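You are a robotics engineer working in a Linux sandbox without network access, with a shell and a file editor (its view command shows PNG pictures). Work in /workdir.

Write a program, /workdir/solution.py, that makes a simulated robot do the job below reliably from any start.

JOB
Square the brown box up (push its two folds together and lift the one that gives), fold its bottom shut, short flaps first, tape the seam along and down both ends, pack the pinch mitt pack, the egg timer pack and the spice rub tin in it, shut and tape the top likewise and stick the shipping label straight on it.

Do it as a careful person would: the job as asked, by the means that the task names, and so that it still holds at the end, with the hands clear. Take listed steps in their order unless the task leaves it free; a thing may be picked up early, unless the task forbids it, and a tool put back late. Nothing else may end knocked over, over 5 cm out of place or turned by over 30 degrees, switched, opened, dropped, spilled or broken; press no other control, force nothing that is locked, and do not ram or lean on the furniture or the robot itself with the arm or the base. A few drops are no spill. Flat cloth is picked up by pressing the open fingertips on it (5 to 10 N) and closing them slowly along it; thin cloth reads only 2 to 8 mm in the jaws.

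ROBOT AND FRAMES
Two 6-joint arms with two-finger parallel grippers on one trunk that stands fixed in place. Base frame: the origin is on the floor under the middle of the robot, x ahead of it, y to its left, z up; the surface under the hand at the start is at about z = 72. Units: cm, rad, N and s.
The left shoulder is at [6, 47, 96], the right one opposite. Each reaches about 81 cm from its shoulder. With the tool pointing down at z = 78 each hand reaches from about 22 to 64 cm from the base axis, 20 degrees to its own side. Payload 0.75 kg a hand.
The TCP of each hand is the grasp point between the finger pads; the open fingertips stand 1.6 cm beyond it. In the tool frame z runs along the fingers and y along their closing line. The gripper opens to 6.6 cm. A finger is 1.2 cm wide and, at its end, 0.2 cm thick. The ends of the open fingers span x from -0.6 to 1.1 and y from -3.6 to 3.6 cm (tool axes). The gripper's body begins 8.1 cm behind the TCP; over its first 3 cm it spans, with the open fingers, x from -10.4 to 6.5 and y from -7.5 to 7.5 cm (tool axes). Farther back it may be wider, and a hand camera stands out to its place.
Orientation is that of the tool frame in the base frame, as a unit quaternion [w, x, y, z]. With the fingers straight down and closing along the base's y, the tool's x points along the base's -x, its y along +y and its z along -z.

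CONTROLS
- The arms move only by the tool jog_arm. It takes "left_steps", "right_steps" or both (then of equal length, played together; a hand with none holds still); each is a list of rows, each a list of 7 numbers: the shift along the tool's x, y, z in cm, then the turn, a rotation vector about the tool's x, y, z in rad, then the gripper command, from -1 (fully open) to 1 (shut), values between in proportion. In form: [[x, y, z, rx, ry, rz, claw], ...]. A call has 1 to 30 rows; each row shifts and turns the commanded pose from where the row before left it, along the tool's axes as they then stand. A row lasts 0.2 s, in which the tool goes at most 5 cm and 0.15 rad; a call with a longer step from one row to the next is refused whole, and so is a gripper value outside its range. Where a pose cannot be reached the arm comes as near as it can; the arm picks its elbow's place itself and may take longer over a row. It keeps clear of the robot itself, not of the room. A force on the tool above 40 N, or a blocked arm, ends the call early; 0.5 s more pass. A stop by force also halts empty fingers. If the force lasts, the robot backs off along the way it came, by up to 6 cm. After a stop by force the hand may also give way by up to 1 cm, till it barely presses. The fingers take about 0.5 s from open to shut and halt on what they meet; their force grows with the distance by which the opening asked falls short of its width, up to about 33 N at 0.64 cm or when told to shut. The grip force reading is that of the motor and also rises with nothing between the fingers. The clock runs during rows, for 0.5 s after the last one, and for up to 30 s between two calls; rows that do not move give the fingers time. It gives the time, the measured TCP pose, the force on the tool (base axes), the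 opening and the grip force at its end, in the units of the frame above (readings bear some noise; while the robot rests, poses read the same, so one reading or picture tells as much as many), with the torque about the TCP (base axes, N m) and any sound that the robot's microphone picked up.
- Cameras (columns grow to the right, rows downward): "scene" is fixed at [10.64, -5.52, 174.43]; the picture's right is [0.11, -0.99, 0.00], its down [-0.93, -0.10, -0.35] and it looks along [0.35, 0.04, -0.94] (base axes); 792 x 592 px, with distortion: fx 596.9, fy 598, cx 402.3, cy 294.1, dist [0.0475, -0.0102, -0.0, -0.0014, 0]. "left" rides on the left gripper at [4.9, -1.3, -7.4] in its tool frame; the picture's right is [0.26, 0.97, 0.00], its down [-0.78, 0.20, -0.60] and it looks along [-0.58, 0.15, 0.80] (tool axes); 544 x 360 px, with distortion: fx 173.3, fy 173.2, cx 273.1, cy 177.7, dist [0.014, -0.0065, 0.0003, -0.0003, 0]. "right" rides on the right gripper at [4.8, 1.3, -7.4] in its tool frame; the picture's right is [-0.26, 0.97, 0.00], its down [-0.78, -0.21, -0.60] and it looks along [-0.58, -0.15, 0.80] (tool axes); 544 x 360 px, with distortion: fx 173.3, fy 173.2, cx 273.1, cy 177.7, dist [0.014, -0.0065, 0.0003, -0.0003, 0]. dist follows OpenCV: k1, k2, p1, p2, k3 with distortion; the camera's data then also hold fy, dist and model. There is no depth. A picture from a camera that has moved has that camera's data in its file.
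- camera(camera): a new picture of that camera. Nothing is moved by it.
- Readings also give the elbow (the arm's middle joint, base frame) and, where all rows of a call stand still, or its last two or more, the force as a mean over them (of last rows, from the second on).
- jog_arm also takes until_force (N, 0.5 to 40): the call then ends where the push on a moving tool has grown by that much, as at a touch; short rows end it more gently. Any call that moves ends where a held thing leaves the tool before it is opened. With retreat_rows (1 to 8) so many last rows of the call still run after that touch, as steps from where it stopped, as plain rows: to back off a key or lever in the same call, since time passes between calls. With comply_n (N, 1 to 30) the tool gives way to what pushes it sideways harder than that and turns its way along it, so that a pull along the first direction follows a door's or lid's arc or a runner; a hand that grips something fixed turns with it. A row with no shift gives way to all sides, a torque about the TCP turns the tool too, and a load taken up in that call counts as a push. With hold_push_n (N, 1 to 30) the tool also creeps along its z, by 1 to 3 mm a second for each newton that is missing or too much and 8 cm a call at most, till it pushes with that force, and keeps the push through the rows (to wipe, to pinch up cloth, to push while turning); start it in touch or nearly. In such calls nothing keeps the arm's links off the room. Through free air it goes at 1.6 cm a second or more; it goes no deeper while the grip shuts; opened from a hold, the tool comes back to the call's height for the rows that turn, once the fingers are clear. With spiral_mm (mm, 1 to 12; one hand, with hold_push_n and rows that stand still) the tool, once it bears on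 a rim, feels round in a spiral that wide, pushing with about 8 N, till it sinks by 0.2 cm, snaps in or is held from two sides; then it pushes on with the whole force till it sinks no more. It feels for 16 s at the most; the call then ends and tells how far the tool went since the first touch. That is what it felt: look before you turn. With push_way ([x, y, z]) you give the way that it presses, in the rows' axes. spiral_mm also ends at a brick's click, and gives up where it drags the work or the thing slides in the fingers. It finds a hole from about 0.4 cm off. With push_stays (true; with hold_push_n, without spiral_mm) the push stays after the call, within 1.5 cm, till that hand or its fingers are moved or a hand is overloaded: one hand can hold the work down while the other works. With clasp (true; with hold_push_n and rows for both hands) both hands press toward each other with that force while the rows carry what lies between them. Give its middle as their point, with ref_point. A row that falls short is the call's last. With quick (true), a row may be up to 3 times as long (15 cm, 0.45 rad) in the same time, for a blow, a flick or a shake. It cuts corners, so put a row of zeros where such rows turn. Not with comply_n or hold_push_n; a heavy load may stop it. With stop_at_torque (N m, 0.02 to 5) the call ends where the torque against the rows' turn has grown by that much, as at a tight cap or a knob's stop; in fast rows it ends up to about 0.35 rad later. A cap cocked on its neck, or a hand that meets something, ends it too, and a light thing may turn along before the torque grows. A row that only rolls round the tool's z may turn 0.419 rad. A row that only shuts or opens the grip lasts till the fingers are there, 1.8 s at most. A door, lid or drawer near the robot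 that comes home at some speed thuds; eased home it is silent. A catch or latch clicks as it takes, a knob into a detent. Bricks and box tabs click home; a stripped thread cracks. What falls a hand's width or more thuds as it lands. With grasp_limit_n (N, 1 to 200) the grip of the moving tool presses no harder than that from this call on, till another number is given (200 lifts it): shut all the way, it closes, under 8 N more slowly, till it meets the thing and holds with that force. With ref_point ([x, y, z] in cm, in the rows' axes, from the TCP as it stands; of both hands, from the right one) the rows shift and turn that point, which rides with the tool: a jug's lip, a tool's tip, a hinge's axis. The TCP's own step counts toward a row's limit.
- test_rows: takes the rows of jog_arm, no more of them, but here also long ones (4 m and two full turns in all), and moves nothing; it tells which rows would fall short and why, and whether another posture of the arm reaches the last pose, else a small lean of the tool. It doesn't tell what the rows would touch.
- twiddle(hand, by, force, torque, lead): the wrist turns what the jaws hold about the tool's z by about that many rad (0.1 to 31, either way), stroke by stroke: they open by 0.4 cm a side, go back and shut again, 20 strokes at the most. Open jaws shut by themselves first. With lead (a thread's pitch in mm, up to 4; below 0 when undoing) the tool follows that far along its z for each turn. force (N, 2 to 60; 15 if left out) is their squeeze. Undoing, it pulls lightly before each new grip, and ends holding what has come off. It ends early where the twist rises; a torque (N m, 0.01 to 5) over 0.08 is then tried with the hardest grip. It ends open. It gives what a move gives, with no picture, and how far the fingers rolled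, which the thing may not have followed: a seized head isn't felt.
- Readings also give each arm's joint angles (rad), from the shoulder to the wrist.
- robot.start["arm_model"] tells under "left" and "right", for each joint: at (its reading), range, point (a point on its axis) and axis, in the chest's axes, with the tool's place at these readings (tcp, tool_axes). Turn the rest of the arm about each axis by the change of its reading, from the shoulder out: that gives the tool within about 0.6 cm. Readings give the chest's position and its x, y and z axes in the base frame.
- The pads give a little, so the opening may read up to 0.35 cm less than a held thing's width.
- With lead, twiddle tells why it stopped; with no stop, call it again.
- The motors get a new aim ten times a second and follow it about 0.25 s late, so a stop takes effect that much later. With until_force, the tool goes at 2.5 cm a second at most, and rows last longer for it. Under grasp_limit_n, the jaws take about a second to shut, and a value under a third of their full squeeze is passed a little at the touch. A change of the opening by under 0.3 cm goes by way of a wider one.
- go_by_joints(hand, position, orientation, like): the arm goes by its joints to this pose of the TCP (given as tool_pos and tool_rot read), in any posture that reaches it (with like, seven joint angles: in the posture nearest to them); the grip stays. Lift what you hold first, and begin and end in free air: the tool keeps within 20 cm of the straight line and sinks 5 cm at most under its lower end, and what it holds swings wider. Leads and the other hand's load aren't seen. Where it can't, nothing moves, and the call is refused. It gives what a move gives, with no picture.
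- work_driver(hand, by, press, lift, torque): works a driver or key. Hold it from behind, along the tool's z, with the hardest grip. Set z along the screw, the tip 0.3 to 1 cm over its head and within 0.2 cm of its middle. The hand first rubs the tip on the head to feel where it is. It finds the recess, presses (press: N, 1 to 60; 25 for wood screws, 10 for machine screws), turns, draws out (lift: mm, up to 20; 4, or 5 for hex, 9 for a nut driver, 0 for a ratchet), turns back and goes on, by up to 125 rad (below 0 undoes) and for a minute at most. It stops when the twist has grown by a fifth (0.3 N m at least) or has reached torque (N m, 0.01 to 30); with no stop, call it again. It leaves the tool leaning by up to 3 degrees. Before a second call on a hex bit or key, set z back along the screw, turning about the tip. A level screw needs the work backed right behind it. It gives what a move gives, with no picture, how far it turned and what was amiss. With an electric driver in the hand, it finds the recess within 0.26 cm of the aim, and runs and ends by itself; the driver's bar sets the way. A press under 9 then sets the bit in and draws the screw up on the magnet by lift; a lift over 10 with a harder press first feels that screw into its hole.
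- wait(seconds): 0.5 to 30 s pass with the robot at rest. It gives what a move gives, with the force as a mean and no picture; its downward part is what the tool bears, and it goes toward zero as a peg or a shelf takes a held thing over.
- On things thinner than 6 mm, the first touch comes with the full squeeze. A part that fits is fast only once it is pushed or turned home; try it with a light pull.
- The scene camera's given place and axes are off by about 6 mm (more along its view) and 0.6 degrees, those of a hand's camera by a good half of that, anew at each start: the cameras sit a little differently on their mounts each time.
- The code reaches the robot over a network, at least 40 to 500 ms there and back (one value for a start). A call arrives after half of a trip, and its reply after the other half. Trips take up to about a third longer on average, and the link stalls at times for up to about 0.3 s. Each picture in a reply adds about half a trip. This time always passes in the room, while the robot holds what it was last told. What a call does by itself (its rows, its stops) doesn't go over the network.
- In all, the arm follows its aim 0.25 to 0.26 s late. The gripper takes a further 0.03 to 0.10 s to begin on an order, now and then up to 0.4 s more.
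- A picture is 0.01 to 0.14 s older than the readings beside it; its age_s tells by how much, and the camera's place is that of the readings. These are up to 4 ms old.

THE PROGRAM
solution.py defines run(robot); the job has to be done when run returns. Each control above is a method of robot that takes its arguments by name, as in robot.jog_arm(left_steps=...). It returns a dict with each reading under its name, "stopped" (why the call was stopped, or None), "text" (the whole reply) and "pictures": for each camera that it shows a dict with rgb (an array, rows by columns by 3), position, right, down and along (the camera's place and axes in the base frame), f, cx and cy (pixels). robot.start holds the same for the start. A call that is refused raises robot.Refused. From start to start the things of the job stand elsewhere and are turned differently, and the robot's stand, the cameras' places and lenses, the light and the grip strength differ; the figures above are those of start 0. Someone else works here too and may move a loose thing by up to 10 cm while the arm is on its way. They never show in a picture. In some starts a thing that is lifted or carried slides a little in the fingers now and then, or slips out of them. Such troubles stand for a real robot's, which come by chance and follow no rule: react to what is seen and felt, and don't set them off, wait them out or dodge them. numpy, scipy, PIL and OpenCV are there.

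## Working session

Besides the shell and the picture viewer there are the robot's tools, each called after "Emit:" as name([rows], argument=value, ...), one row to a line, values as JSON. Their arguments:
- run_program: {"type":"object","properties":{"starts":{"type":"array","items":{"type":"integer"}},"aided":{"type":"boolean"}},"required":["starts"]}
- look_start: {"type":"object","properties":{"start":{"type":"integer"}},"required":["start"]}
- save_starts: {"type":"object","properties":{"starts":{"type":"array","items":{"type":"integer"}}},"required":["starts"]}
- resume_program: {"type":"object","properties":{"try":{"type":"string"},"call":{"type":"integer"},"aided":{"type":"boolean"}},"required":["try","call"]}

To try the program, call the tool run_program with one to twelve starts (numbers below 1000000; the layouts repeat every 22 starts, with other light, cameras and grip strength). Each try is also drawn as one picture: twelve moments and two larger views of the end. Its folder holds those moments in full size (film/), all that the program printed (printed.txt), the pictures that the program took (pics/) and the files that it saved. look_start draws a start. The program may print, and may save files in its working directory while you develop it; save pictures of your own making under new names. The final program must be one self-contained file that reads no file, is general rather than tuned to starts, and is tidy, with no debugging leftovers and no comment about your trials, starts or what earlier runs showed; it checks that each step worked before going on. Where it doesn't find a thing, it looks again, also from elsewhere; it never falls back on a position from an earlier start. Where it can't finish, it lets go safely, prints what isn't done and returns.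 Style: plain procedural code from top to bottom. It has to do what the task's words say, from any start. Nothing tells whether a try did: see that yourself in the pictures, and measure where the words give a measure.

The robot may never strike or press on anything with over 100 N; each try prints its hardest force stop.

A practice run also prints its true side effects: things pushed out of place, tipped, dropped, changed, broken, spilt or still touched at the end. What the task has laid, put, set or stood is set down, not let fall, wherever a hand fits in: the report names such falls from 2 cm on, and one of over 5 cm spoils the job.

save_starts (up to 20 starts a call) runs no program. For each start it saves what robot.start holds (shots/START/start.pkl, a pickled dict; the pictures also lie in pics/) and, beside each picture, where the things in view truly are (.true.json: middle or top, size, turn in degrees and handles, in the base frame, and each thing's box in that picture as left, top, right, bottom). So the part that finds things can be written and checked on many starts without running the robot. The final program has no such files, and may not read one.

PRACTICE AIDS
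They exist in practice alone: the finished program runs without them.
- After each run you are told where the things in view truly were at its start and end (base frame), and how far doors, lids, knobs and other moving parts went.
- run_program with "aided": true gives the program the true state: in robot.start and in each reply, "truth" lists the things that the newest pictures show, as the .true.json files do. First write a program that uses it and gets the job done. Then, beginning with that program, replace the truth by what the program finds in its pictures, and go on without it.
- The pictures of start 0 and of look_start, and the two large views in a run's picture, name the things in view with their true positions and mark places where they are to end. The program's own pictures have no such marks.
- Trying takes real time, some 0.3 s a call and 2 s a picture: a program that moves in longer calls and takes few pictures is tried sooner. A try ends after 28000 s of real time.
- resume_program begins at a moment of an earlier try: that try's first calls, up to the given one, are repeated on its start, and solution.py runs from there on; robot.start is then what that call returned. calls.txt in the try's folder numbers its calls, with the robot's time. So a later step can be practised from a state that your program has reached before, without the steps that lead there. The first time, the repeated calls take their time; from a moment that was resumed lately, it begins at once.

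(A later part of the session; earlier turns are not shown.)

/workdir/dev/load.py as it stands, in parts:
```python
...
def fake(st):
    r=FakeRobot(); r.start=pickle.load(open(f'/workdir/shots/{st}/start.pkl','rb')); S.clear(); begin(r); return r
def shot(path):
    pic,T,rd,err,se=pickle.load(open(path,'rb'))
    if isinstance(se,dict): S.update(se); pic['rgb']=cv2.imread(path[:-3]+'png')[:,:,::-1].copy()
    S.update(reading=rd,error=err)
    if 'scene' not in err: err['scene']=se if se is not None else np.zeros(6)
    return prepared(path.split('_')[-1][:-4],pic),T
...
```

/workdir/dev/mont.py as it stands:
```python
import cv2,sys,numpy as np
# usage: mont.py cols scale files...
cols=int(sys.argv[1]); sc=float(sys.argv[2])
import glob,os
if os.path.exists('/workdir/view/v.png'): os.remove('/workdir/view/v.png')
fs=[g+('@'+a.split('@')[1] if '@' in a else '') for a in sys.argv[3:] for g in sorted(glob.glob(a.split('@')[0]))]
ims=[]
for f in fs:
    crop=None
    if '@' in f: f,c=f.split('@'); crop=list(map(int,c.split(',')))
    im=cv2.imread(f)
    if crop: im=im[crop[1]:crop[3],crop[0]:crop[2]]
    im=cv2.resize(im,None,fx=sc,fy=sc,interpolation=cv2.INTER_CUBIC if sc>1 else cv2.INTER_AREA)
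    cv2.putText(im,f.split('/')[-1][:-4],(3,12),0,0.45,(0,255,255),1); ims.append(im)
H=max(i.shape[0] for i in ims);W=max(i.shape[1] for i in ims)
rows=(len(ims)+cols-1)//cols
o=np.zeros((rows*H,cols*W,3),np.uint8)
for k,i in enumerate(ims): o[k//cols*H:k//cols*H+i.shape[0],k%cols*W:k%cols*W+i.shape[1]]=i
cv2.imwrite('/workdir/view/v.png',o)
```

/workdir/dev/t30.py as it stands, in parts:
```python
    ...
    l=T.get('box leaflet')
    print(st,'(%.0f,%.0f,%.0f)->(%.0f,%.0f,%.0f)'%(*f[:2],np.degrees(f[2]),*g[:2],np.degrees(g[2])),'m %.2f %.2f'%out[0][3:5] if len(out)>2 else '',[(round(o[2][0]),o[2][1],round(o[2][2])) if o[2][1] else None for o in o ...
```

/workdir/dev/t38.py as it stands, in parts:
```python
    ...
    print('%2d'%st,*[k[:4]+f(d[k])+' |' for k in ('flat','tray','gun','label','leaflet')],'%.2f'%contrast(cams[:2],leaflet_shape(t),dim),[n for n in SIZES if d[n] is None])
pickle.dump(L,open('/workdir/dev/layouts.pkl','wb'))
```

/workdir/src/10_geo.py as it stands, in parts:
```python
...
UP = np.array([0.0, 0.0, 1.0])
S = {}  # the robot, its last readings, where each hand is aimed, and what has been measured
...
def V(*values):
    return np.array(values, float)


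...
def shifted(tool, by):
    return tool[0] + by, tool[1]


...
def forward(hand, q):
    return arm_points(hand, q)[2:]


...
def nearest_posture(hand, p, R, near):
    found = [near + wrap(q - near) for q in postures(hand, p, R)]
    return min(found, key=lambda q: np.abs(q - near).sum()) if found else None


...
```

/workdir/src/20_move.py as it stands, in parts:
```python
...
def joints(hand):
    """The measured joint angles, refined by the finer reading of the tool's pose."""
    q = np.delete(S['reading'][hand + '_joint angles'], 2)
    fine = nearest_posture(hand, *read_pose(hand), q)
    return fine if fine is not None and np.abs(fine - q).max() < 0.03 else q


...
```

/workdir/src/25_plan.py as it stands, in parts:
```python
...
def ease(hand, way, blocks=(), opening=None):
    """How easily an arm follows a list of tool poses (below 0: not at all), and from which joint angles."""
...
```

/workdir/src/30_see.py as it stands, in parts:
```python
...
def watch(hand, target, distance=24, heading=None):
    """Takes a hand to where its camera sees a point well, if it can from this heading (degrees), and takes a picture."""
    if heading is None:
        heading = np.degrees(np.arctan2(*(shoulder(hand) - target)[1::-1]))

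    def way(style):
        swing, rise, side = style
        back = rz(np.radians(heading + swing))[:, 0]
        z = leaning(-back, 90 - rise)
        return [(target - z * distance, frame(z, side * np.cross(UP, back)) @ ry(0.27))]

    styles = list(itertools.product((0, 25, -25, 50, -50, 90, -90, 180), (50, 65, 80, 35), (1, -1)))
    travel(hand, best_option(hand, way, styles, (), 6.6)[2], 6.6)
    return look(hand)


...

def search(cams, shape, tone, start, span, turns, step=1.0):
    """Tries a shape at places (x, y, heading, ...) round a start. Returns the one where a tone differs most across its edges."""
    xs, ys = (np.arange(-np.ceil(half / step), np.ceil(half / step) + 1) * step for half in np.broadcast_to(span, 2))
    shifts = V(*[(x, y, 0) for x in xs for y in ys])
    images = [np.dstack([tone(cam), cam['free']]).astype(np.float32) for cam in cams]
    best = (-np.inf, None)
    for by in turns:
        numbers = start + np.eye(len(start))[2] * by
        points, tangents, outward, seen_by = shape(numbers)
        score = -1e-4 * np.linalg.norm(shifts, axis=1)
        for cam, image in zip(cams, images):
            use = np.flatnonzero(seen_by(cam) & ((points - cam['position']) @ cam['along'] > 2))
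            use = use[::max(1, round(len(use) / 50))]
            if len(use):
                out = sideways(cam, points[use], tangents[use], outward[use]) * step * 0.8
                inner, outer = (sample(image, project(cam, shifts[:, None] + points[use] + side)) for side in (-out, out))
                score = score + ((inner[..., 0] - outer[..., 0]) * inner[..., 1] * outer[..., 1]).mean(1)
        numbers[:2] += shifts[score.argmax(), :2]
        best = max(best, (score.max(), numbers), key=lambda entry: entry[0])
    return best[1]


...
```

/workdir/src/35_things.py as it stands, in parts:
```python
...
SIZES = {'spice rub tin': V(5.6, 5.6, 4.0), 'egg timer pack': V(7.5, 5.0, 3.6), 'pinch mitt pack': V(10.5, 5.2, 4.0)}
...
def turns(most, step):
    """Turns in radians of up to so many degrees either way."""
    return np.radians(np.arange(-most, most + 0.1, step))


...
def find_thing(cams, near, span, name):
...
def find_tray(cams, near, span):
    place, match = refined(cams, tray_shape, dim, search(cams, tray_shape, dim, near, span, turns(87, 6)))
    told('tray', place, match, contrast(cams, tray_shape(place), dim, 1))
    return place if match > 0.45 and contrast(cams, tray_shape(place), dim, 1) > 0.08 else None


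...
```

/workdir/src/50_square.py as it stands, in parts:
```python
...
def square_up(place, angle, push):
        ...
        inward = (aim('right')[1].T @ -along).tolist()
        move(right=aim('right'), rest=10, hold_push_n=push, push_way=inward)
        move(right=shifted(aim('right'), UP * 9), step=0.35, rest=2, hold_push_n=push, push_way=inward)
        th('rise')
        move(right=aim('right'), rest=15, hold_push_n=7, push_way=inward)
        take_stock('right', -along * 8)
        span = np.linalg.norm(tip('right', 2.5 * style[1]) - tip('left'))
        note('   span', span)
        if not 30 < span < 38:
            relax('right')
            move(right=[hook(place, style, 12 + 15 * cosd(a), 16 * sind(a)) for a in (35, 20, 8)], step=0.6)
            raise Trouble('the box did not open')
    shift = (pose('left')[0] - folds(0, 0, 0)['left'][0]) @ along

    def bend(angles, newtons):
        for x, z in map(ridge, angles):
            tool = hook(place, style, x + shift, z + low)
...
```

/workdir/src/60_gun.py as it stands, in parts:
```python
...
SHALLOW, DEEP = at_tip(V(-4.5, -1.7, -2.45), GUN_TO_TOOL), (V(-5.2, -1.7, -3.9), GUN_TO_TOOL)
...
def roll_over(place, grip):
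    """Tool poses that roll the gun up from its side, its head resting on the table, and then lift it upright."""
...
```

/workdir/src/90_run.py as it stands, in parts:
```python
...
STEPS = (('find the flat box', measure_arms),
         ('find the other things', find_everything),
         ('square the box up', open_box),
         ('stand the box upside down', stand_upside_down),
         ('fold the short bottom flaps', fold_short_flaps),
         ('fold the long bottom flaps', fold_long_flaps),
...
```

Emit:
run_program(starts=[3,7], aided=true)

```text
start 3: the program ran to its end; ended at 107 s after 55 calls; force stops 0; side effects: none; picture: runs/077_start3/film.png
truly, at the start (base frame, cm): brown box middle [39.9, -10.8, 72.2], turned -73.0 degrees; pinch mitt pack middle [47.4, 15.0, 74.4], turned 37.0 degrees; brown box inside top [35.6, -12.2, 80.3], turned -73.0 degrees; egg timer pack middle [41.5, 21.8, 74.2], turned 41.0 degrees; spice rub tin middle [35.5, 28.8, 74.4], turned 41.0 degrees; shipping label middle [66.6, 18.4, 79.5], turned -83.0 degrees; brown box left bottom flap middle [30.3, -9.6, 72.8], turned to 0.0 degrees (shut 90.0, open 0.0); prize tray middle [41.5, 21.8, 72.4], turned 41.0 degrees; brown box left wall middle [38.7, -7.0, 72.8], turned to 2.0 degrees (shut 90.0, open 0.0); brown box front bottom flap middle [31.2, -13.6, 72.2], turned to 0.0 degrees (shut 90.0, open 0.0); brown box left top flap middle [47.0, -4.4, 72.8], turned to 0.0 degrees (shut 90.0, open 0.0); brown box front top flap middle [48.6, -8.1, 72.2], turned to 0.0 degrees (shut 90.0, open 0.0); brown box back bottom flap middle [35.9, -28.8, 73.1], turned to 0.0 degrees (shut 90.0, open 0.0); brown box back wall middle [44.7, -26.1,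 73.1], turned to 178.0 degrees (shut 90.0, open 0.0); brown box back top flap middle [53.4, -23.4, 73.1], turned to 0.0 degrees (shut 90.0, open 0.0); brown box right bottom flap middle [37.5, -32.5, 72.5], turned to -0.0 degrees (shut 90.0, open 0.0)
truly, at the end (base frame, cm): pinch mitt pack middle [47.4, 15.0, 74.4], turned 37.0 degrees; brown box inside top [35.6, -12.2, 80.3], turned -73.0 degrees; egg timer pack middle [41.5, 21.8, 74.2], turned 41.0 degrees; spice rub tin middle [35.5, 28.8, 74.4], turned 41.0 degrees; shipping label middle [66.6, 18.4, 79.5], turned -83.0 degrees; brown box back bottom flap middle [35.9, -28.8, 73.1], turned to 0.0 degrees (shut 90.0, open 0.0); brown box right bottom flap middle [37.5, -32.5, 72.5], turned to -0.0 degrees (shut 90.0, open 0.0); brown box back wall middle [44.7, -26.1, 73.1], turned to 178.0 degrees (shut 90.0, open 0.0); brown box right wall middle [45.9, -29.9, 72.5], turned to 2.0 degrees (shut 90.0, open 0.0); prize tray middle [41.5, 21.8, 72.4], turned 41.0 degrees; red tape gun middle [42.4, -49.1, 74.9], turned -6.0 degrees; brown box front bottom flap middle [31.2, -13.6, 72.2], turned to 0.0 degrees (shut 90.0, open 0.0); brown box left bottom flap middle [30.3, -9.6, 72.8], turned to 0.0 degrees (shut 90.0, open 0.0); brown box back top flap middle [53.4, -23.4, 73.1], turned to 0.0 degrees (shut 90.0, open 0.0); brown box right top flap middle [54.2, -27.3, 72.5], turned to -0.0 degrees (shut 90.0, open 0.0); brown box left wall middle [38.7, -7.0, 72.8], turned to 2.0 degrees (shut 90.0, open 0.0)
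truly, parts that move: brown box left bottom flap turns from 90 (shut) to 0 (open) degrees: 0 at the start, 0 to 0 on the way, 0 at the end; brown box left wall turns from 90 (shut) to 0 (open) degrees: 2 at the start, 2 to 2 on the way, 2 at the end; brown box front bottom flap turns from 90 (shut) to 0 (open) degrees: 0 at the start, 0 to 0 on the way, 0 at the end; brown box left top flap turns from 90 (shut) to 0 (open) degrees: 0 at the start, 0 to 0 on the way, 0 at the end; brown box front top flap turns from 90 (shut) to 0 (open) degrees: 0 at the start, 0 to 0 on the way, 0 at the end; brown box back bottom flap turns from 90 (shut) to 0 (open) degrees: 0 at the start, 0 to 0 on the way, 0 at the end; brown box back wall turns from 90 (shut) to 0 (open) degrees: 178 at the start, 178 to 178 on the way, 178 at the end; brown box back top flap turns from 90 (shut) to 0 (open) degrees: 0 at the start, 0 to 0 on the way, 0 at the end
Trouble: the tray is not to be seen
.py", line 2125, in succeeds
    action()
    ~~~~~~^^
  File "solution.py", line 2239, in f
    if H.get('troubles', 0) + S['goes'] > PATIENCE: raise SystemError('out of patience')
                                                    ^^^^^^^^^^^^^^^^^^^^^^^^^^^^^^^^^^^^
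SystemError: out of patience

start 7: the program ran to its end; ended at 190 s after 106 calls; force stops 0; side effects: none; picture: runs/077_start7/film.png
truly, at the start (base frame, cm): brown box middle [42.1, -8.7, 72.2], turned -81.0 degrees; pinch mitt pack middle [48.2, 16.0, 74.4], turned 35.0 degrees; brown box inside top [37.7, -9.4, 80.3], turned -81.0 degrees; egg timer pack middle [42.6, 23.0, 74.2], turned 38.0 degrees; spice rub tin middle [36.9, 30.2, 74.4], turned 38.0 degrees; shipping label middle [66.0, 17.4, 79.5], turned -78.0 degrees; brown box left bottom flap middle [32.8, -6.1, 72.8], turned to 0.0 degrees (shut 90.0, open 0.0); brown box front bottom flap middle [33.1, -10.2, 72.2], turned to 0.0 degrees (shut 90.0, open 0.0); brown box left wall middle [41.4, -4.7, 72.8], turned to 2.0 degrees (shut 90.0, open 0.0); brown box back bottom flap middle [35.6, -25.9, 73.1], turned to 0.0 degrees (shut 90.0, open 0.0); brown box back wall middle [44.7, -24.5, 73.1], turned to 178.0 degrees (shut 90.0, open 0.0); brown box left top flap middle [50.1, -3.3, 72.8], turned to 0.0 degrees (shut 90.0, open 0.0); brown box front top flap middle [51.1, -7.2, 72.2], turned to 0.0 degrees (shut 90.0, open 0.0); prize tray middle [42.6, 23.0, 72.4], turned 38.0 degrees; brown box back top flap middle [53.7, -23.0, 73.1], turned to 0.0 degrees (shut 90.0, open 0.0); red tape gun middle [42.7, -43.7, 74.9], turned 15.0 degrees
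truly, at the end (base frame, cm): brown box middle [41.9, -9.1, 72.2], turned -82.0 degrees; pinch mitt pack middle [48.2, 16.0, 74.4], turned 35.0 degrees; brown box inside top [37.5, -9.7, 80.3], turned -82.0 degrees; egg timer pack middle [42.6, 23.0, 74.2], turned 38.0 degrees; spice rub tin middle [36.9, 30.2, 74.4], turned 38.0 degrees; shipping label middle [66.0, 17.4, 79.5], turned -78.0 degrees; brown box back bottom flap middle [35.0, -26.2, 73.1], turned to 0.0 degrees (shut 90.0, open 0.0); red tape gun middle [42.7, -44.2, 74.9], turned 16.0 degrees; brown box back wall middle [44.0, -25.0, 73.1], turned to 178.0 degrees (shut 90.0, open 0.0); prize tray middle [42.6, 23.0, 72.4], turned 38.0 degrees; brown box front bottom flap middle [32.9, -10.3, 72.2], turned to 0.1 degrees (shut 90.0, open 0.0); brown box back top flap middle [53.1, -23.8, 73.1], turned to 0.0 degrees (shut 90.0, open 0.0); brown box left bottom flap middle [32.7, -6.3, 72.8], turned to 0.0 degrees (shut 90.0, open 0.0); brown box left wall middle [41.4, -5.1, 72.8], turned to 2.0 degrees (shut 90.0, open 0.0)
truly, parts that move: brown box left bottom flap turns from 90 (shut) to 0 (open) degrees: 0 at the start, 0 to 0 on the way, 0 at the end; brown box front bottom flap turns from 90 (shut) to 0 (open) degrees: 0 at the start, 0 to 0.1 on the way, 0.1 at the end; brown box left wall turns from 90 (shut) to 0 (open) degrees: 2 at the start, 2 to 2 on the way, 2 at the end; brown box back bottom flap turns from 90 (shut) to 0 (open) degrees: 0 at the start, 0 to 0 on the way, 0 at the end; brown box back wall turns from 90 (shut) to 0 (open) degrees: 178 at the start, 178 to 178 on the way, 178 at the end; brown box left top flap turns from 90 (shut) to 0 (open) degrees: 0 at the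 start, 0 to 0 on the way, 0 at the end; brown box front top flap turns from 90 (shut) to 0 (open) degrees: 0 at the start, 0 to 0 on the way, 0 at the end; brown box back top flap turns from 90 (shut) to 0 (open) degrees: 0 at the start, 0 to 0 on the way, 0 at the end
Trouble: the right hand has no way to do the next step
.py", line 2125, in succeeds
    action()
    ~~~~~~^^
  File "solution.py", line 2239, in f
    if H.get('troubles', 0) + S['goes'] > PATIENCE: raise SystemError('out of patience')
                                                    ^^^^^^^^^^^^^^^^^^^^^^^^^^^^^^^^^^^^
SystemError: out of patience
```

```bash
cd /workdir && for R in $(ls -d runs/* | tail -2); do echo $R; sed -E 's/np.float64//g; s/  +/ /g' $R/log.txt | cut -c1-210; done
```

```text
runs/077_start3
CHECKPOINT 0 0
=== 0 find the flat box go 0 call 0 t0 cpu 0
 saw [3] flat [ 39.91 -10.94 -72.84] ERR [ 0.01 -0.14 0.16] [222. 0.99] 
 views sllllllrrrrrr
 saw [31] flat [ 39.92 -10.56 -72.65] ERR False [] 
CHECKPOINT 1 31
=== 1 find the other things go 0 call 31 t66 cpu 6
 saw [34] leaflet [ 72.2 -15. -82. ] ERR False [0. 0.24] 
 saw [36] gun [ 42.63 -48.92 -6.01] ERR [ 0.23 0.18 -0.01] [0.93 0.99] 
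 saw [39] tray [ 56.85 12.44 -71.71] ERR [ 15.35 -9.36 -22.71] [0.32 0.23] 
 saw [40] tray [ 71.83 23.05 -33.73] ERR [30.33 1.25 15.27] [0.47 0.3 ] 
 saw [42] tray [70.51 34.69 5.16] ERR [ 29.01 12.89 -35.84] [0.15 0.14] 
 saw [43] tray [ 69.66 19.51 -33.25] ERR [28.16 -2.29 15.75] [0.44 0.28] 
 saw [45] tray [ 68.24 11.37 -19.04] ERR [ 26.74 -10.43 29.96] [0.13 0.16] 
 saw [46] tray [ 69.59 19.44 -33.33] ERR [28.09 -2.36 15.67] [0.34 0.29] 
 saw [48] tray [70.07 36.2 7.29] ERR [ 28.57 14.4 -33.71] [0.14 0.13] 
 saw [49] tray [ 69.64 19.51 -33.29] ERR [28.14 -2.29 15.71] [0.43 0.28] 
TROUBLE 49 the tray is not to be seen [' ~~~~^^', " tray = S['tray'] = look_for('tray', 'left', find_tray, V(41, 20, 0), 16, distance=30)", ' File "solution.py", line 987, in look_for']
=== 1 find the other things go 1 call 55 t107 cpu 14
Traceback (most recent call last):
 File "solution.py", line 2253, in run
 _run(robot); checkpoint(str(LAST + 1))
 ~~~~^^^^^^^
 File "solution.py", line 2169, in run
 if succeeds(step):
 ~~~~~~~~^^^^^^
 File "solution.py", line 2125, in succeeds
 action()
 ~~~~~~^^
 File "solution.py", line 2239, in f
 if H.get('troubles', 0) + S['goes'] > PATIENCE: raise SystemError('out of patience')
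 ^^^^^^^^^^^^^^^^^^^^^^^^^^^^^^^^^^^^
SystemError: out of patience

END call 55 t107 cpu 14
runs/077_start7
CHECKPOINT 0 0
=== 0 find the flat box go 0 call 0 t0 cpu 0
 saw [3] flat [ 41.44 -7.91 -81.61] ERR [-0.66 0.79 -0.61] [124. 0.97] 
 views sllllllrrrrrr
 saw [33] flat [ 42.42 -8.38 -81.18] ERR [ 0.32 0.32 -0.18] [] 
CHECKPOINT 1 33
=== 1 find the other things go 0 call 33 t64 cpu 5
 saw [36] leaflet [ 66.2 -13.5 -103. ] ERR [-9.1 2. -1. ] [0. 0.24] 
 saw [38] gun [ 43.28 -43.42 14.66] ERR [ 0.58 0.28 -0.34] [0.72 0.95] 
 saw [41] tray [ 57.7 12.59 -76.32] ERR [ 15.1 -10.41 -24.32] [0.38 0.24] 
 saw [42] tray [ 60.94 18.13 -55. ] ERR [18.34 -4.87 -3. ] [0.12 0.23] 
 saw [44] tray [ 57.56 12.52 -76.46] ERR [ 14.96 -10.48 -24.46] [0.37 0.23] 
 saw [45] tray [ 61. 18.05 -55.13] ERR [18.4 -4.95 -3.13] [0.13 0.23] 
 saw [47] tray [59.31 -1.35 52.19] ERR [ 16.71 -24.35 14.19] [0.75 0.15] 
 saw [49] spice rub tin [60.34 -1.62 52.08] ERR [ 23.44 -31.82 14.08] [0.03 0. ] 
 saw [51] spice rub tin [60.71 -1.59 52.33] ERR [ 23.81 -31.79 14.33] [0.04 0. ] 
 saw [52] spice rub tin [37.44 30.25 52.51] ERR [ 0.54 0.05 14.51] [0.91 0.89] 
 saw [54] spice rub tin [34.37 31.92 52.37] ERR [-2.53 1.72 14.37] [0.3 0.29] 
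 saw [55] spice rub tin [37.56 29.81 52.45] ERR [ 0.66 -0.39 14.45] [0.89 0.8 ] 
 saw [57] spice rub tin [33.85 32.42 52.55] ERR [-3.05 2.22 14.55] [0.46 0.42] 
 saw [57] egg timer pack [ 59.05 -2.75 -42.26] ERR [ 16.45 -25.75 9.74] [0.01 0. ] 
 saw [59] egg timer pack [ 59.17 -2.98 -42.33] ERR [ 16.57 -25.98 9.67] [0.01 0. ] 
 saw [60] egg timer pack [43.07 22.58 37.91] ERR [ 0.47 -0.42 -0.09] [0.86 0.98] 
 saw [62] egg timer pack [42.95 23.5 38.05] ERR [0.35 0.5 0.05] [0.91 0.63] 
 saw [62] pinch mitt pack [48.97 16.57 35.16] ERR [0.77 0.57 0.16] [0.58 0.59] 
 saw [64] label [65.9 17.88 11.16] ERR [-0.1 0.48 -0.84] [0.98 0.45] 
CHECKPOINT 2 65
=== 2 square the box up go 0 call 65 t111 cpu 12
 saw [70] flat [ 42.41 -8.39 -81.05] ERR [ 0.31 0.31 -0.05] [550. 1.] 
 berth [42. -9. -1.47] -84.0 -0.012282389501414645 -0.26666666666666666
 choose left ((1.0), (-4, 12, 0))
 choose right ((1.0), (0, 12, 0))
 unmoved 0.89 0.89 [0. 0. 0.]
dragged [80] l tip [36.99 0.9 73.2 ] lag [0.65 0.46 0.65] [-0. -0. 1.] F [-9. 17. 10.] gap 0.01
dragged [80] r tip [ 44.21 -27.7 73.48] lag [0.81 0.5 0.61] [ 1. -1. -0.] F [11. 6. -1.] gap 0.03
 saw [86] flat [ 42.25 -8.61 -82.02] ERR [ 0.25 0.29 -0.02] [546. 0.97] 
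 berth [42. -9. -1.47] -84.0 -0.008801260167765099 -0.26666666666666666
 choose left ((1.0), (-4, 12, 0))
 choose right ((1.0), (0, 12, 0))
 unmoved 0.88 0.88 [0. 0. 0.]
dragged [94] l tip [36.93 0.88 73.19] lag [0.4 0.32 0.63] [ 0. -0. 0.] F [-10. 17. 10.] gap 0.0
dragged [94] r tip [ 44.09 -27.85 73.47] lag [0.7 0.35 0.6 ] [ 1. -1. 0.] F [11. 5. -2.] gap 0.02
 saw [100] flat [ 42.21 -8.81 -82.74] ERR [ 0.31 0.29 -0.74] [545. 0.98] 
 anchor (-1.7999999999999998, (44, 0, 90, -3), (96.87864843666408))
 choose right (0, None)
TROUBLE 100 the right hand has no way to do the next step [' ~~~~~~~~~^^^^^^^^^^^^^^^^^^^^^^^^^^^^^^^^^^', " style, q = choose('right', lifting_way, styles, ['table', 'box'], 5)", ' File "solution.py", line 516
=== 2 square the box up go 1 call 106 t190 cpu 16
Traceback (most recent call last):
 File "solution.py", line 2253, in run
 _run(robot); checkpoint(str(LAST + 1))
 ~~~~^^^^^^^
 File "solution.py", line 2169, in run
 if succeeds(step):
 ~~~~~~~~^^^^^^
 File "solution.py", line 2125, in succeeds
 action()
 ~~~~~~^^
 File "solution.py", line 2239, in f
 if H.get('troubles', 0) + S['goes'] > PATIENCE: raise SystemError('out of patience')
 ^^^^^^^^^^^^^^^^^^^^^^^^^^^^^^^^^^^^
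SystemError: out of patience

END call 106 t190 cpu 16
```

```bash
cd /workdir && cat > dev/LS <<'E'
#!/bin/bash
# LS [n runs] [width] [grep -v pattern]
cd /workdir; for R in $(ls -d runs/* | tail -${1:-1}); do echo "## $R"; sed -E '/^Traceback/,/^SystemError/{/^SystemError/!d}; /^CHECKPOINT/d; s/np.float64//g; s/  +/ /g; s/\[ /[/g; s/ \]/]/g' $R/log.txt | grep -Ev "${3:-^$}" | cut -c1-${2:-190}; done
E
python3 dev/mont.py 2 0.8 runs/077_start3/0039_left.png runs/077_start3/0040_scene.png runs/077_start7/0041_left.png runs/077_start7/0047_left.png
```

```text
(no output)
```

View /workdir/view/v.png

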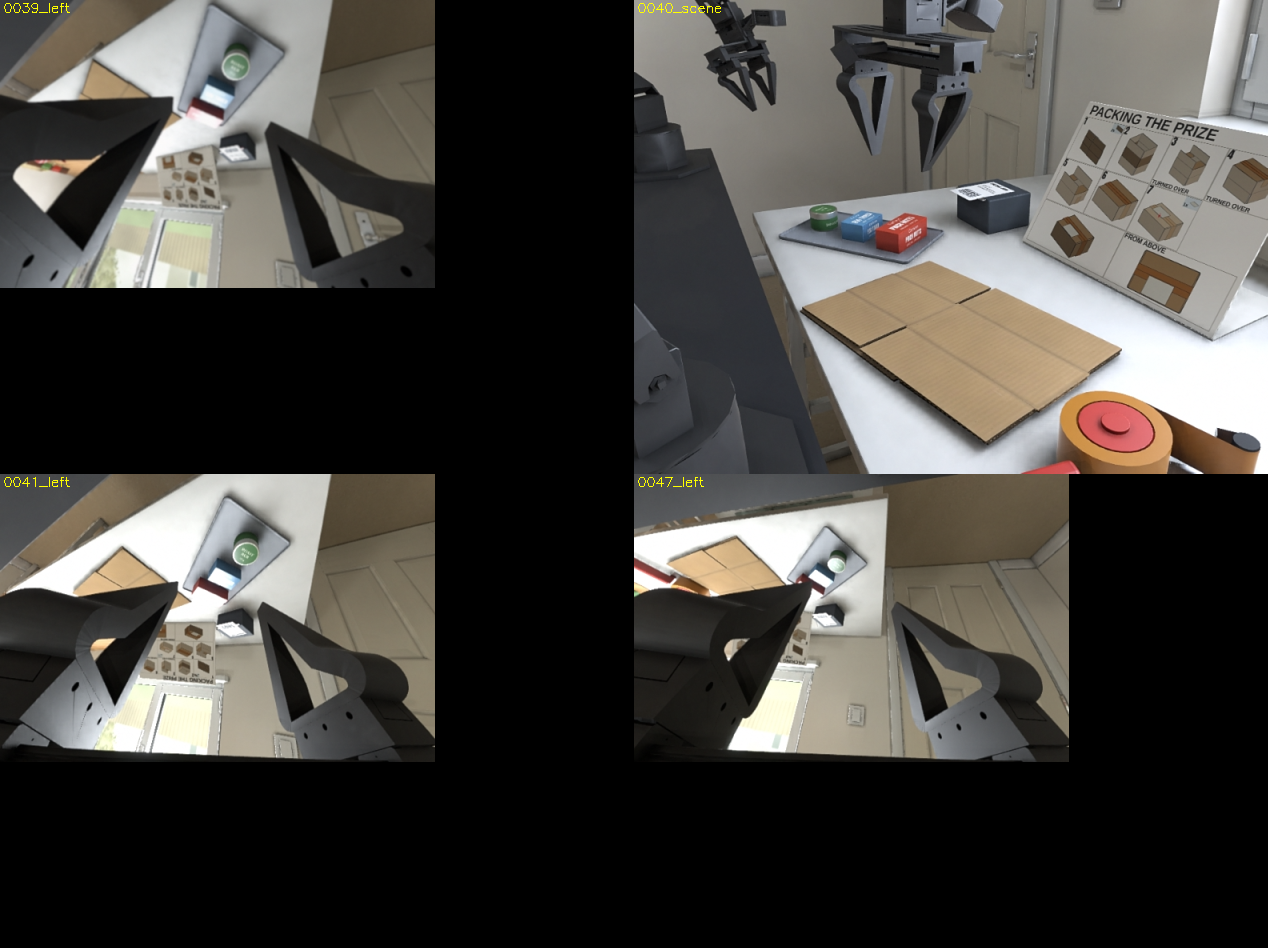

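```bash
cd /workdir && python3 - <<'E'
p='/workdir/src/30_see.py'; s=open(p).read()
s=s.replace("""def search(cams, shape, tone, start, span, turns, step=1.0):
    \"\"\"Tries a shape at places (x, y, heading, ...) round a start. Returns the one where a tone differs most across its edges.\"\"\"""",
"""def search(cams, shape, tone, start, span, turns, step=1.0, enough=1.0):
    \"\"\"Tries a shape at places (x, y, heading, ...) round a start. Returns the one where a tone differs most across its edges.

    No edge counts for more than a difference that is enough.
    \"\"\"""")
s=s.replace("score = score + ((inner[..., 0] - outer[..., 0]) * inner[..., 1] * outer[..., 1]).mean(1)",
"score = score + (np.clip(inner[..., 0] - outer[..., 0], -enough, enough) * inner[..., 1] * outer[..., 1]).mean(1)")
s=s.replace("(50, 65, 80, 35), (1, -1))","(65, 50, 80, 35), (1, -1))")
open(p,'w').write(s)
p='/workdir/src/35_things.py'; s=open(p).read()
s=s.replace("search(cams, tray_shape, dim, near, span, turns(87, 6)))","search(cams, tray_shape, dim, near, span, turns(87, 6), enough=0.12))")
open(p,'w').write(s)
E
cat > dev/t50.py <<'E'
exec(open('/workdir/dev/load.py').read())
def told(n,p,*s): print('  ',n,p[:2],np.degrees(p[2]).round(),V(*s))
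for f in ['077_start3/0039_left','077_start3/0040_scene','077_start3/0042_left','077_start3/0045_left','077_start7/0041_left','077_start7/0042_scene','077_start7/0044_left','077_start7/0047_left']:
    c,T=shot('/workdir/runs/'+f+'.pkl'); print(f,T.get('prize tray',{}).get('centre'))
    find_tray([c],V(41,20,0),16 if 'left' in f else 31)
    if 'left' in f:
        for n in SIZES: find_thing([c],V(41,20,0,72.4),24,n)
E
python3 dev/t50.py
```

```text
077_start3/0039_left [41.5, 21.8, 72.4]
   tray [40.36 22.51] 41.0 [0.74 0.15]
   spice rub tin [34.79 28.7 ] 0.0 [0.72 0.52]
   egg timer pack [41.02 21.83] 42.0 [0.86 0.5 ]
   pinch mitt pack [46.97 15.03] 37.0 [0.71 0.45]
077_start3/0040_scene [41.5, 21.8, 72.4]
   tray [41.39 22.23] 41.0 [0.8  0.18]
077_start3/0042_left [41.5, 21.8, 72.4]
   tray [56.06 22.92] 77.0 [0.04 0.13]
   spice rub tin [41. 20.] 0.0 [0. 0.]
   egg timer pack [65.69 24.54] -70.0 [0.07 0.02]
   pinch mitt pack [46.82 15.02] 36.0 [0.26 0.1 ]
077_start3/0045_left [41.5, 21.8, 72.4]
   tray [56.42 22.38] 74.0 [0.04 0.13]
   spice rub tin [41. 20.] 0.0 [0. 0.]
   egg timer pack [61.91 23.83] -72.0 [0.03 0.  ]
   pinch mitt pack [46.97 13.84] 54.0 [0.3  0.35]
077_start7/0041_left [42.6, 23.0, 72.4]
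   tray [42.61 23.54] 38.0 [0.82 0.11]
   spice rub tin [37.07 30.49] -0.0 [0.86 0.59]
   egg timer pack [42.91 23.35] 38.0 [0.93 0.63]
   pinch mitt pack [48.56 16.21] 34.0 [0.74 0.51]
077_start7/0042_scene [42.6, 23.0, 72.4]
   tray [42.45 23.28] 38.0 [0.88 0.18]
077_start7/0044_left [42.6, 23.0, 72.4]
   tray [42.63 23.5 ] 38.0 [0.83 0.12]
   spice rub tin [37.11 30.39] -1.0 [0.85 0.57]
   egg timer pack [42.78 23.34] 38.0 [0.96 0.65]
   pinch mitt pack [48.57 16.2 ] 35.0 [0.77 0.51]
077_start7/0047_left None
   tray [42.36 23.55] 38.0 [0.9  0.11]
   spice rub tin [36.44 30.76] -0.0 [0.87 0.14]
   egg timer pack [42.51 23.46] 39.0 [0.97 0.59]
   pinch mitt pack [49.65 15.23] 73.0 [0.64 0.37]
```

```bash
cd /workdir && python3 dev/mont.py 2 0.7 runs/077_start3/0042_left.png runs/077_start3/0045_left.png runs/077_start7/0066_left.png runs/077_start7/0067_left.png runs/077_start7/0069_right.png runs/077_start7/0038_right.png
```

```text
(no output)
```

View /workdir/view/v.png

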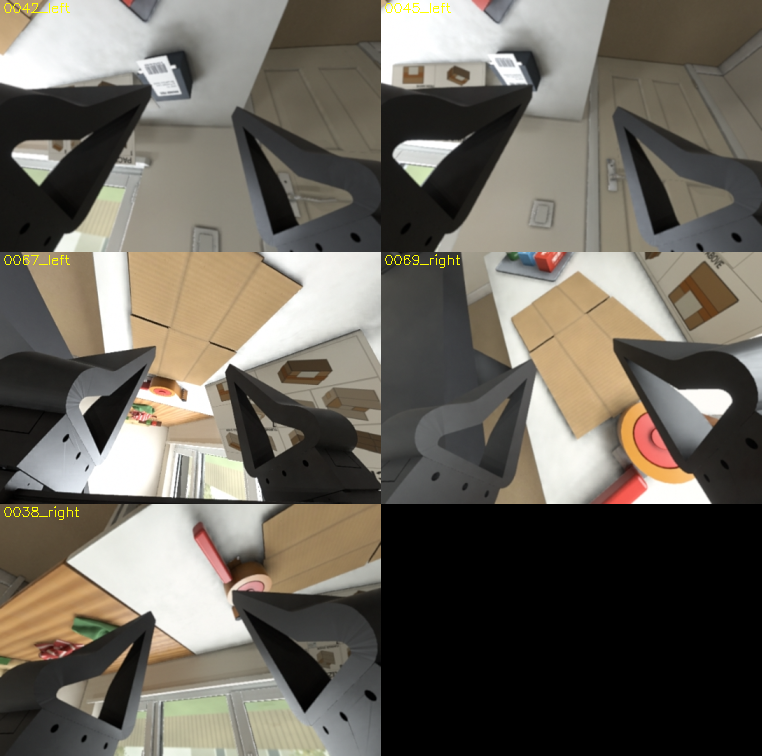

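```bash
cd /workdir && cat > dev/dry.py <<'E'
exec(open('/workdir/dev/load.py').read())
import traceback
exec(open('/workdir/src/50_square.py').read().replace('if not 30 < span < 38','if False'))
LAY=pickle.load(open('/workdir/dev/layouts.pkl','rb')); SC=[]; H={'n':0}
def show(*a,**k): pass
state=th=checkpoint=check_unmoved=check_grip=look=show
def note(*a,**k):
    if a and a[0]=='   choose': SC.append('%s%.1f'%(a[1][0],a[2][0]))
    if a and a[0]=='   place': SC.append('P%.1f(%g,%g,%g)'%(a[1],*a[2],a[3]))
    if a and a[0]=='   berth': SC.append('B%.1f>%.1f(%g,%g,%.0f)'%(a[4],a[3],*a[1][:2],a[2]))
    if a and a[0]=='   relay': SC.append('R%.1f'%a[2][0])
def play(paths,rest=1,**o):
    for h,p in paths.items(): S['aim'][h]=nearest_posture(h,*forward(h,p[-1]),p[-1])
def run_joints(h,path): S['aim'][h]=path[-1]
def joints(h): return S['aim'][h] if h in S['aim'] else np.delete(S['reading'][h+'_joint angles'],2)
def find_flat(c,near,*a): return near if 'box' in S else V(*CUR['flat'])
def find_gun(c,near,*a): return V(*CUR['gun'])
def find_label(c,near,*a): return V(*CUR['label'])
def find_tray(c,near,*a): return V(*CUR['tray'])
def find_leaflet(c,near,*a): return V(*CUR['leaflet'])
def find_thing(c,near,span,name): return S.get(name,V(*CUR[name]))
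def fit_box(cams,numbers,stance,most): return 0.9,numbers,stance
def camera_against_flat(c,p): return dict(name=CAM[0])
CAM=['scene']
def look(n): CAM[0]=n
def calibrate(v,p): return p
def dry(st=0):
    global CUR; CUR=LAY[st]
    r=fake(st); r.wait=lambda **k: None; r.Refused=KeyboardInterrupt; S['goes']=0
def dry_all(st,first=0,last=99):
    dry(st); out=[]; t=time.time()
    for i,(what,step) in enumerate(STEPS[:last+1]):
        del SC[:]
        try: step()
        except Trouble as e:
            tb=traceback.extract_tb(sys.exc_info()[2]); out.append('%d:%s !! %s @ %s'%(i,' '.join(SC),e,[(f.name,f.lineno) for f in tb[1:-1]])); break
        low=[s for s in SC if s[0] not in 'lr' or float(s[1:])<0.55]
        if low: out.append('%d:%s'%(i,' '.join(low)))
    print(st,'%.0fs'%(time.time()-t),' | '.join(out),flush=True)
E
cat > dev/t51.py <<'E'
exec(open('/workdir/dev/dry.py').read())
for st in map(int,sys.argv[1:]): dry_all(st)
E
export OMP_NUM_THREADS=1 OPENBLAS_NUM_THREADS=1; (timeout 550 python3 dev/t51.py 0 1 2 3 4 5 6 7 8 9 10 > /tmp/a.txt 2>&1 &  timeout 550 python3 dev/t51.py 11 12 13 14 15 16 17 18 19 20 21 > /tmp/b.txt 2>&1; wait); cat /tmp/a.txt /tmp/b.txt | cut -c1-330
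```

```text
0 5s 2:B-0.0>1.0(40,-10,-96) | 3:P1.0(38,-11,-88) | 5:P1.0(39.5,-14,3) | 9:P1.2(38,-24,0) | 11:R0.5 | 12:R0.6 | 13:P1.0(38,-15,-88) | 14:P0.9(40.5,-14,3)
1 2s 3:P1.0(38,-10,-88) | 5:P1.0(39.5,-14,3) | 6: !! a place is out of the right hand's reach @ [('tape_seam', 206), ('take_gun', 50), ('hover_over', 133)]
2 1s 3:P1.0(38,-13,-88) | 5:P1.0(39.5,-14,3) | 6: !! a place is out of the right hand's reach @ [('tape_seam', 206), ('take_gun', 50), ('hover_over', 133)]
3 2s 2:B0.7>1.0(40,-10,-78) | 3:P1.0(38,-10,-88) | 5:P1.0(39.5,-14,3) | 6: !! a place is out of the right hand's reach @ [('tape_seam', 206), ('take_gun', 50), ('hover_over', 133)]
4 6s 2:B0.6>1.0(36,-9,-90) | 3:P1.0(38,-10,-88) | 5:P1.0(39.5,-14,3) | 9:P1.2(38,-20,0) | 10:R0.6 | 11:R0.5 | 12:R0.6 | 13:P1.0(38,-15,-88) | 14:P0.9(40.5,-14,3)
5 7s 2:B0.6>1.0(38,-8,-90) | 3:P1.0(38,-10,-88) | 5:P1.0(39.5,-14,3) | 9:P1.2(38,-17,0) | 10:R0.5 | 11:R0.5 | 12:R0.8 | 13:P1.0(38,-15,-88) | 14:P0.9(40.5,-14,3)
6 5s 3:P1.0(38,-10,-88) | 5:P1.0(39.5,-14,3) | 9:P1.2(38,-17,0) | 10:R0.5 | 11:R0.5 | 12:R0.8 | 13:P1.0(38,-15,-88) | 14:P0.9(40.5,-14,3)
7 6s 2:B-0.1>0.9(36,-7,-90) | 3:P1.0(38,-10,-88) | 5:P1.0(39.5,-14,3) | 9:P1.2(38,-21,0) | 10:R0.6 | 11:R0.5 | 12:R0.6 | 13:P1.0(38,-15,-88) | 14:P0.9(40.5,-14,3)
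8 5s 2:r0.5 | 3:P1.0(38,-10,-88) | 5:P1.0(39.5,-14,3) | 9:P1.2(38,-22,0) | 10:R0.6 | 11:R0.5 | 12:R0.6 | 13:P1.0(38,-15,-88) | 14:P0.9(40.5,-14,3)
9 5s 2:r0.4 | 3:P1.0(38,-15,-88) | 5:P1.0(39.5,-14,3) | 8:l0.3 | 9:P1.2(38,-27,0) | 10:R0.7 | 11:R0.5 | 12:R0.6 | 13:P1.0(38,-15,-88) | 14:P0.9(40.5,-14,3)
10 3s 2:B-0.1>0.9(38,-14,-84) | 3:P1.0(38,-14,-88) | 5:P1.0(39.5,-14,3) | 6: !! a place is out of the right hand's reach @ [('tape_seam', 206), ('take_gun', 50), ('hover_over', 133)]
11 5s 3:P1.0(38,-10,-88) | 5:P1.0(39.5,-14,3) | 9:P1.2(38,-18,0) | 10:R0.6 | 11:R0.5 | 12:R0.8 | 13:P1.0(38,-15,-88) | 14:P0.9(40.5,-14,3)
12 6s 2:B0.2>1.0(44,-8,-84) | 3:P1.0(38,-10,-88) | 5:P1.0(39.5,-14,3) | 9:P1.2(38,-20,0) | 10:R0.6 | 11:R0.5 | 12:R0.6 | 13:P1.0(38,-15,-88) | 14:P0.9(40.5,-14,3)
13 2s 2:B-0.3>1.0(44,-12,-96) | 3:P1.0(38,-12,-88) | 5:P1.0(39.5,-14,3) | 6: !! a place is out of the right hand's reach @ [('tape_seam', 206), ('take_gun', 50), ('hover_over', 133)]
14 2s 2:B-2.4>1.0(40,-18,-78) | 3:P0.8(38,-17,-88) | 5:P1.0(39.5,-14,3) | 6: !! a place is out of the right hand's reach @ [('tape_seam', 206), ('take_gun', 50), ('hover_over', 133)]
15 3s 2:B-0.1>1.0(40,-17,-84) | 3:P1.0(38,-15,-88) | 5:P1.0(39.5,-14,3) | 6: !! a place is out of the right hand's reach @ [('tape_seam', 206), ('take_gun', 50), ('hover_over', 133)]
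16 6s 3:P1.0(38,-15,-88) | 5:P1.0(39.5,-14,3) | 9:P1.2(38,-25,0) | 10:R0.6 | 11:R0.5 | 12:R0.6 | 13:P1.0(38,-15,-88) | 14:P0.9(40.5,-14,3)
17 3s 2:B-0.2>0.9(36,-15,-90) | 3:P1.0(38,-15,-88) | 5:P1.0(39.5,-14,3) | 6: !! a place is out of the right hand's reach @ [('tape_seam', 206), ('take_gun', 50), ('hover_over', 133)]
18 5s 2:r0.0 | 3:P1.0(38,-10,-88) | 5:P1.0(39.5,-14,3) | 9:P1.2(38,-22,0) | 10:R0.6 | 11:R0.5 | 12:R0.6 | 13:P1.0(38,-15,-88) | 14:P0.9(40.5,-14,3)
19 1s 2:r1.0 !! the left hand cannot follow its way @ [('open_box', 216), ('square_up', 184)]
20 0s 2:B-0.8>0.7(34,-21,-90) l0.0 !! the left hand has no way to do the next step @ [('open_box', 211), ('drag_flat', 29)]
21 2s 2:B-1.5>0.9(38,-18,-90) | 3:P0.9(38,-17,-88) | 5:P1.0(39.5,-14,3) | 6: !! a place is out of the right hand's reach @ [('tape_seam', 206), ('take_gun', 50), ('hover_over', 133)]
```

```bash
cd /workdir && cat > dev/t52.py <<'E'
exec(open('/workdir/dev/dry.py').read())
d=lambda p:'(%.0f,%.0f,%.0f)'%(p[0],p[1],np.degrees(p[2]))
for st in range(22):
    dry(st); L=CUR; p=V(*L['gun']); w=roll_over(p,SHALLOW); w=[shifted(w[0],UP*7)]+w
    print(st,'flat',d(L['flat']),'gun',d(p),'tray',d(L['tray']),'lab',d(L['label']),'leaf',d(L['leaflet']),' '.join('%.1f'%ease('right',w[:k])[0] for k in (2,5,8,11,12,13)).replace('-inf','-'))
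E
python3 dev/t52.py
```

```text
0 flat (42,-10,-104) gun (42,-46,-17) tray (38,20,148) lab (69,15,4) leaf (69,-21,-80) 1.0 1.0 1.0 1.0 1.0 1.0
1 flat (39,-10,-76) gun (45,-52,19) tray (39,27,-36) lab (63,20,22) leaf (68,-14,-82) 1.0 1.0 1.0 - - -
2 flat (42,-13,-94) gun (40,-54,23) tray (39,26,-22) lab (63,15,31) leaf (63,-18,-89) 1.0 1.0 1.0 - - -
3 flat (40,-11,-73) gun (42,-50,6) tray (42,22,41) lab (67,18,7) leaf (72,-15,-83) 1.0 1.0 1.0 0.9 - -
4 flat (37,-9,-95) gun (44,-45,1) tray (39,24,21) lab (66,20,16) leaf (66,-18,-79) 1.0 1.0 1.0 1.0 0.7 0.7
5 flat (40,-8,-87) gun (41,-44,3) tray (42,26,36) lab (64,26,17) leaf (68,-11,-98) 1.0 1.0 1.0 1.0 0.7 0.7
6 flat (41,-8,-90) gun (43,-45,0) tray (44,30,81) lab (65,21,0) leaf (66,-11,-90) 1.0 1.0 1.0 1.0 0.8 0.8
7 flat (42,-9,-81) gun (43,-44,15) tray (43,23,38) lab (66,17,12) leaf (66,-13,-102) 1.0 1.0 1.0 0.9 0.0 0.0
8 flat (44,-9,-87) gun (43,-46,-18) tray (41,22,23) lab (67,22,-22) leaf (59,-12,-87) 1.0 1.0 1.0 1.0 1.0 1.0
9 flat (39,-17,-82) gun (44,-53,0) tray (44,15,-4) lab (63,13,18) leaf (68,-22,-89) 1.0 1.0 1.0 0.9 0.1 0.1
10 flat (31,-16,-64) gun (40,-54,17) tray (39,18,140) lab (61,16,-12) leaf (58,-15,-92) 1.0 1.0 1.0 - - -
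11 flat (39,-9,-92) gun (45,-45,-18) tray (45,18,-91) lab (65,18,3) leaf (66,-14,-97) 1.0 1.0 1.0 1.0 1.0 1.0
12 flat (47,-7,-91) gun (45,-48,-12) tray (40,24,-144) lab (64,13,13) leaf (67,-22,-95) 1.0 1.0 1.0 1.0 1.0 1.0
13 flat (44,-12,-112) gun (44,-58,7) tray (42,17,-98) lab (66,12,16) leaf (65,-21,-81) 1.0 1.0 1.0 - - -
14 flat (36,-19,-66) gun (37,-62,12) tray (38,13,133) lab (65,8,-21) leaf (62,-32,-79) 1.0 1.0 1.0 - - -
15 flat (42,-21,-90) gun (45,-58,0) tray (42,20,113) lab (65,11,0) leaf (68,-23,-89) 1.0 1.0 1.0 0.3 - -
16 flat (38,-18,-86) gun (45,-54,-6) tray (42,19,-29) lab (68,14,12) leaf (68,-29,-74) 1.0 1.0 1.0 1.0 0.4 0.4
17 flat (39,-16,-63) gun (41,-51,6) tray (44,11,-91) lab (66,19,-29) leaf (68,-21,-78) 1.0 1.0 1.0 0.9 - -
18 flat (44,-9,-90) gun (44,-44,0) tray (46,20,174) lab (62,26,5) leaf (68,-19,-74) 1.0 1.0 1.0 1.0 0.9 0.9
19 flat (41,-14,-90) gun (44,-50,0) tray (41,23,12) lab (65,16,0) leaf (67,-16,-89) 1.0 1.0 1.0 1.0 0.3 0.3
20 flat (28,-31,-68) gun (34,-65,7) tray (34,9,14) lab (54,2,11) leaf (61,-33,-87) 1.0 1.0 1.0 - - -
21 flat (45,-21,-115) gun (41,-59,-3) tray (39,14,156) lab (64,10,16) leaf (68,-26,-85) 1.0 1.0 1.0 0.6 - -
```

```bash
cd /workdir && python3 - <<'E'
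import glob,json,collections
c=collections.Counter()
for f in glob.glob('shots/*/pics/*.true.json'):
    for t in json.load(open(f))['things']: c[t['name']]+=1
print([n for n in c if 'brown' not in n])
E
ls runs/072_start20 | head -50 | tr '\n' ' '; python3 dev/mont.py 3 0.55 shots/20/pics/000_scene.png shots/14/pics/000_scene.png shots/13/pics/000_scene.png shots/7/pics/000_scene.png shots/12/pics/000_scene.png shots/34/pics/000_scene.png
```

```text
['pinch mitt pack', 'egg timer pack', 'spice rub tin', 'shipping label', 'prize tray', 'label feeder', 'box leaflet', 'red tape gun']
003_left.pkl 003_left.png 005_left.pkl 005_left.png 007_left.pkl 007_left.png 009_left.pkl 009_left.png 011_left.pkl 011_left.png 013_left.pkl 013_left.png 016_right.pkl 016_right.png 018_right.pkl 018_right.png 020_right.pkl 020_right.png 022_right.pkl 022_right.png 024_right.pkl 024_right.png 026_right.pkl 026_right.png 028_scene.pkl 028_scene.png 030_right.pkl 030_right.png 032_right.pkl 032_right.png 034_left.pkl 034_left.png 036_left.pkl 036_left.png 038_left.pkl 038_left.png 040_scene.pkl 040_scene.png calls.txt cp_survey.pkl data.pkl film film.png log.txt pics printed.txt solution.py truth.pk 
```

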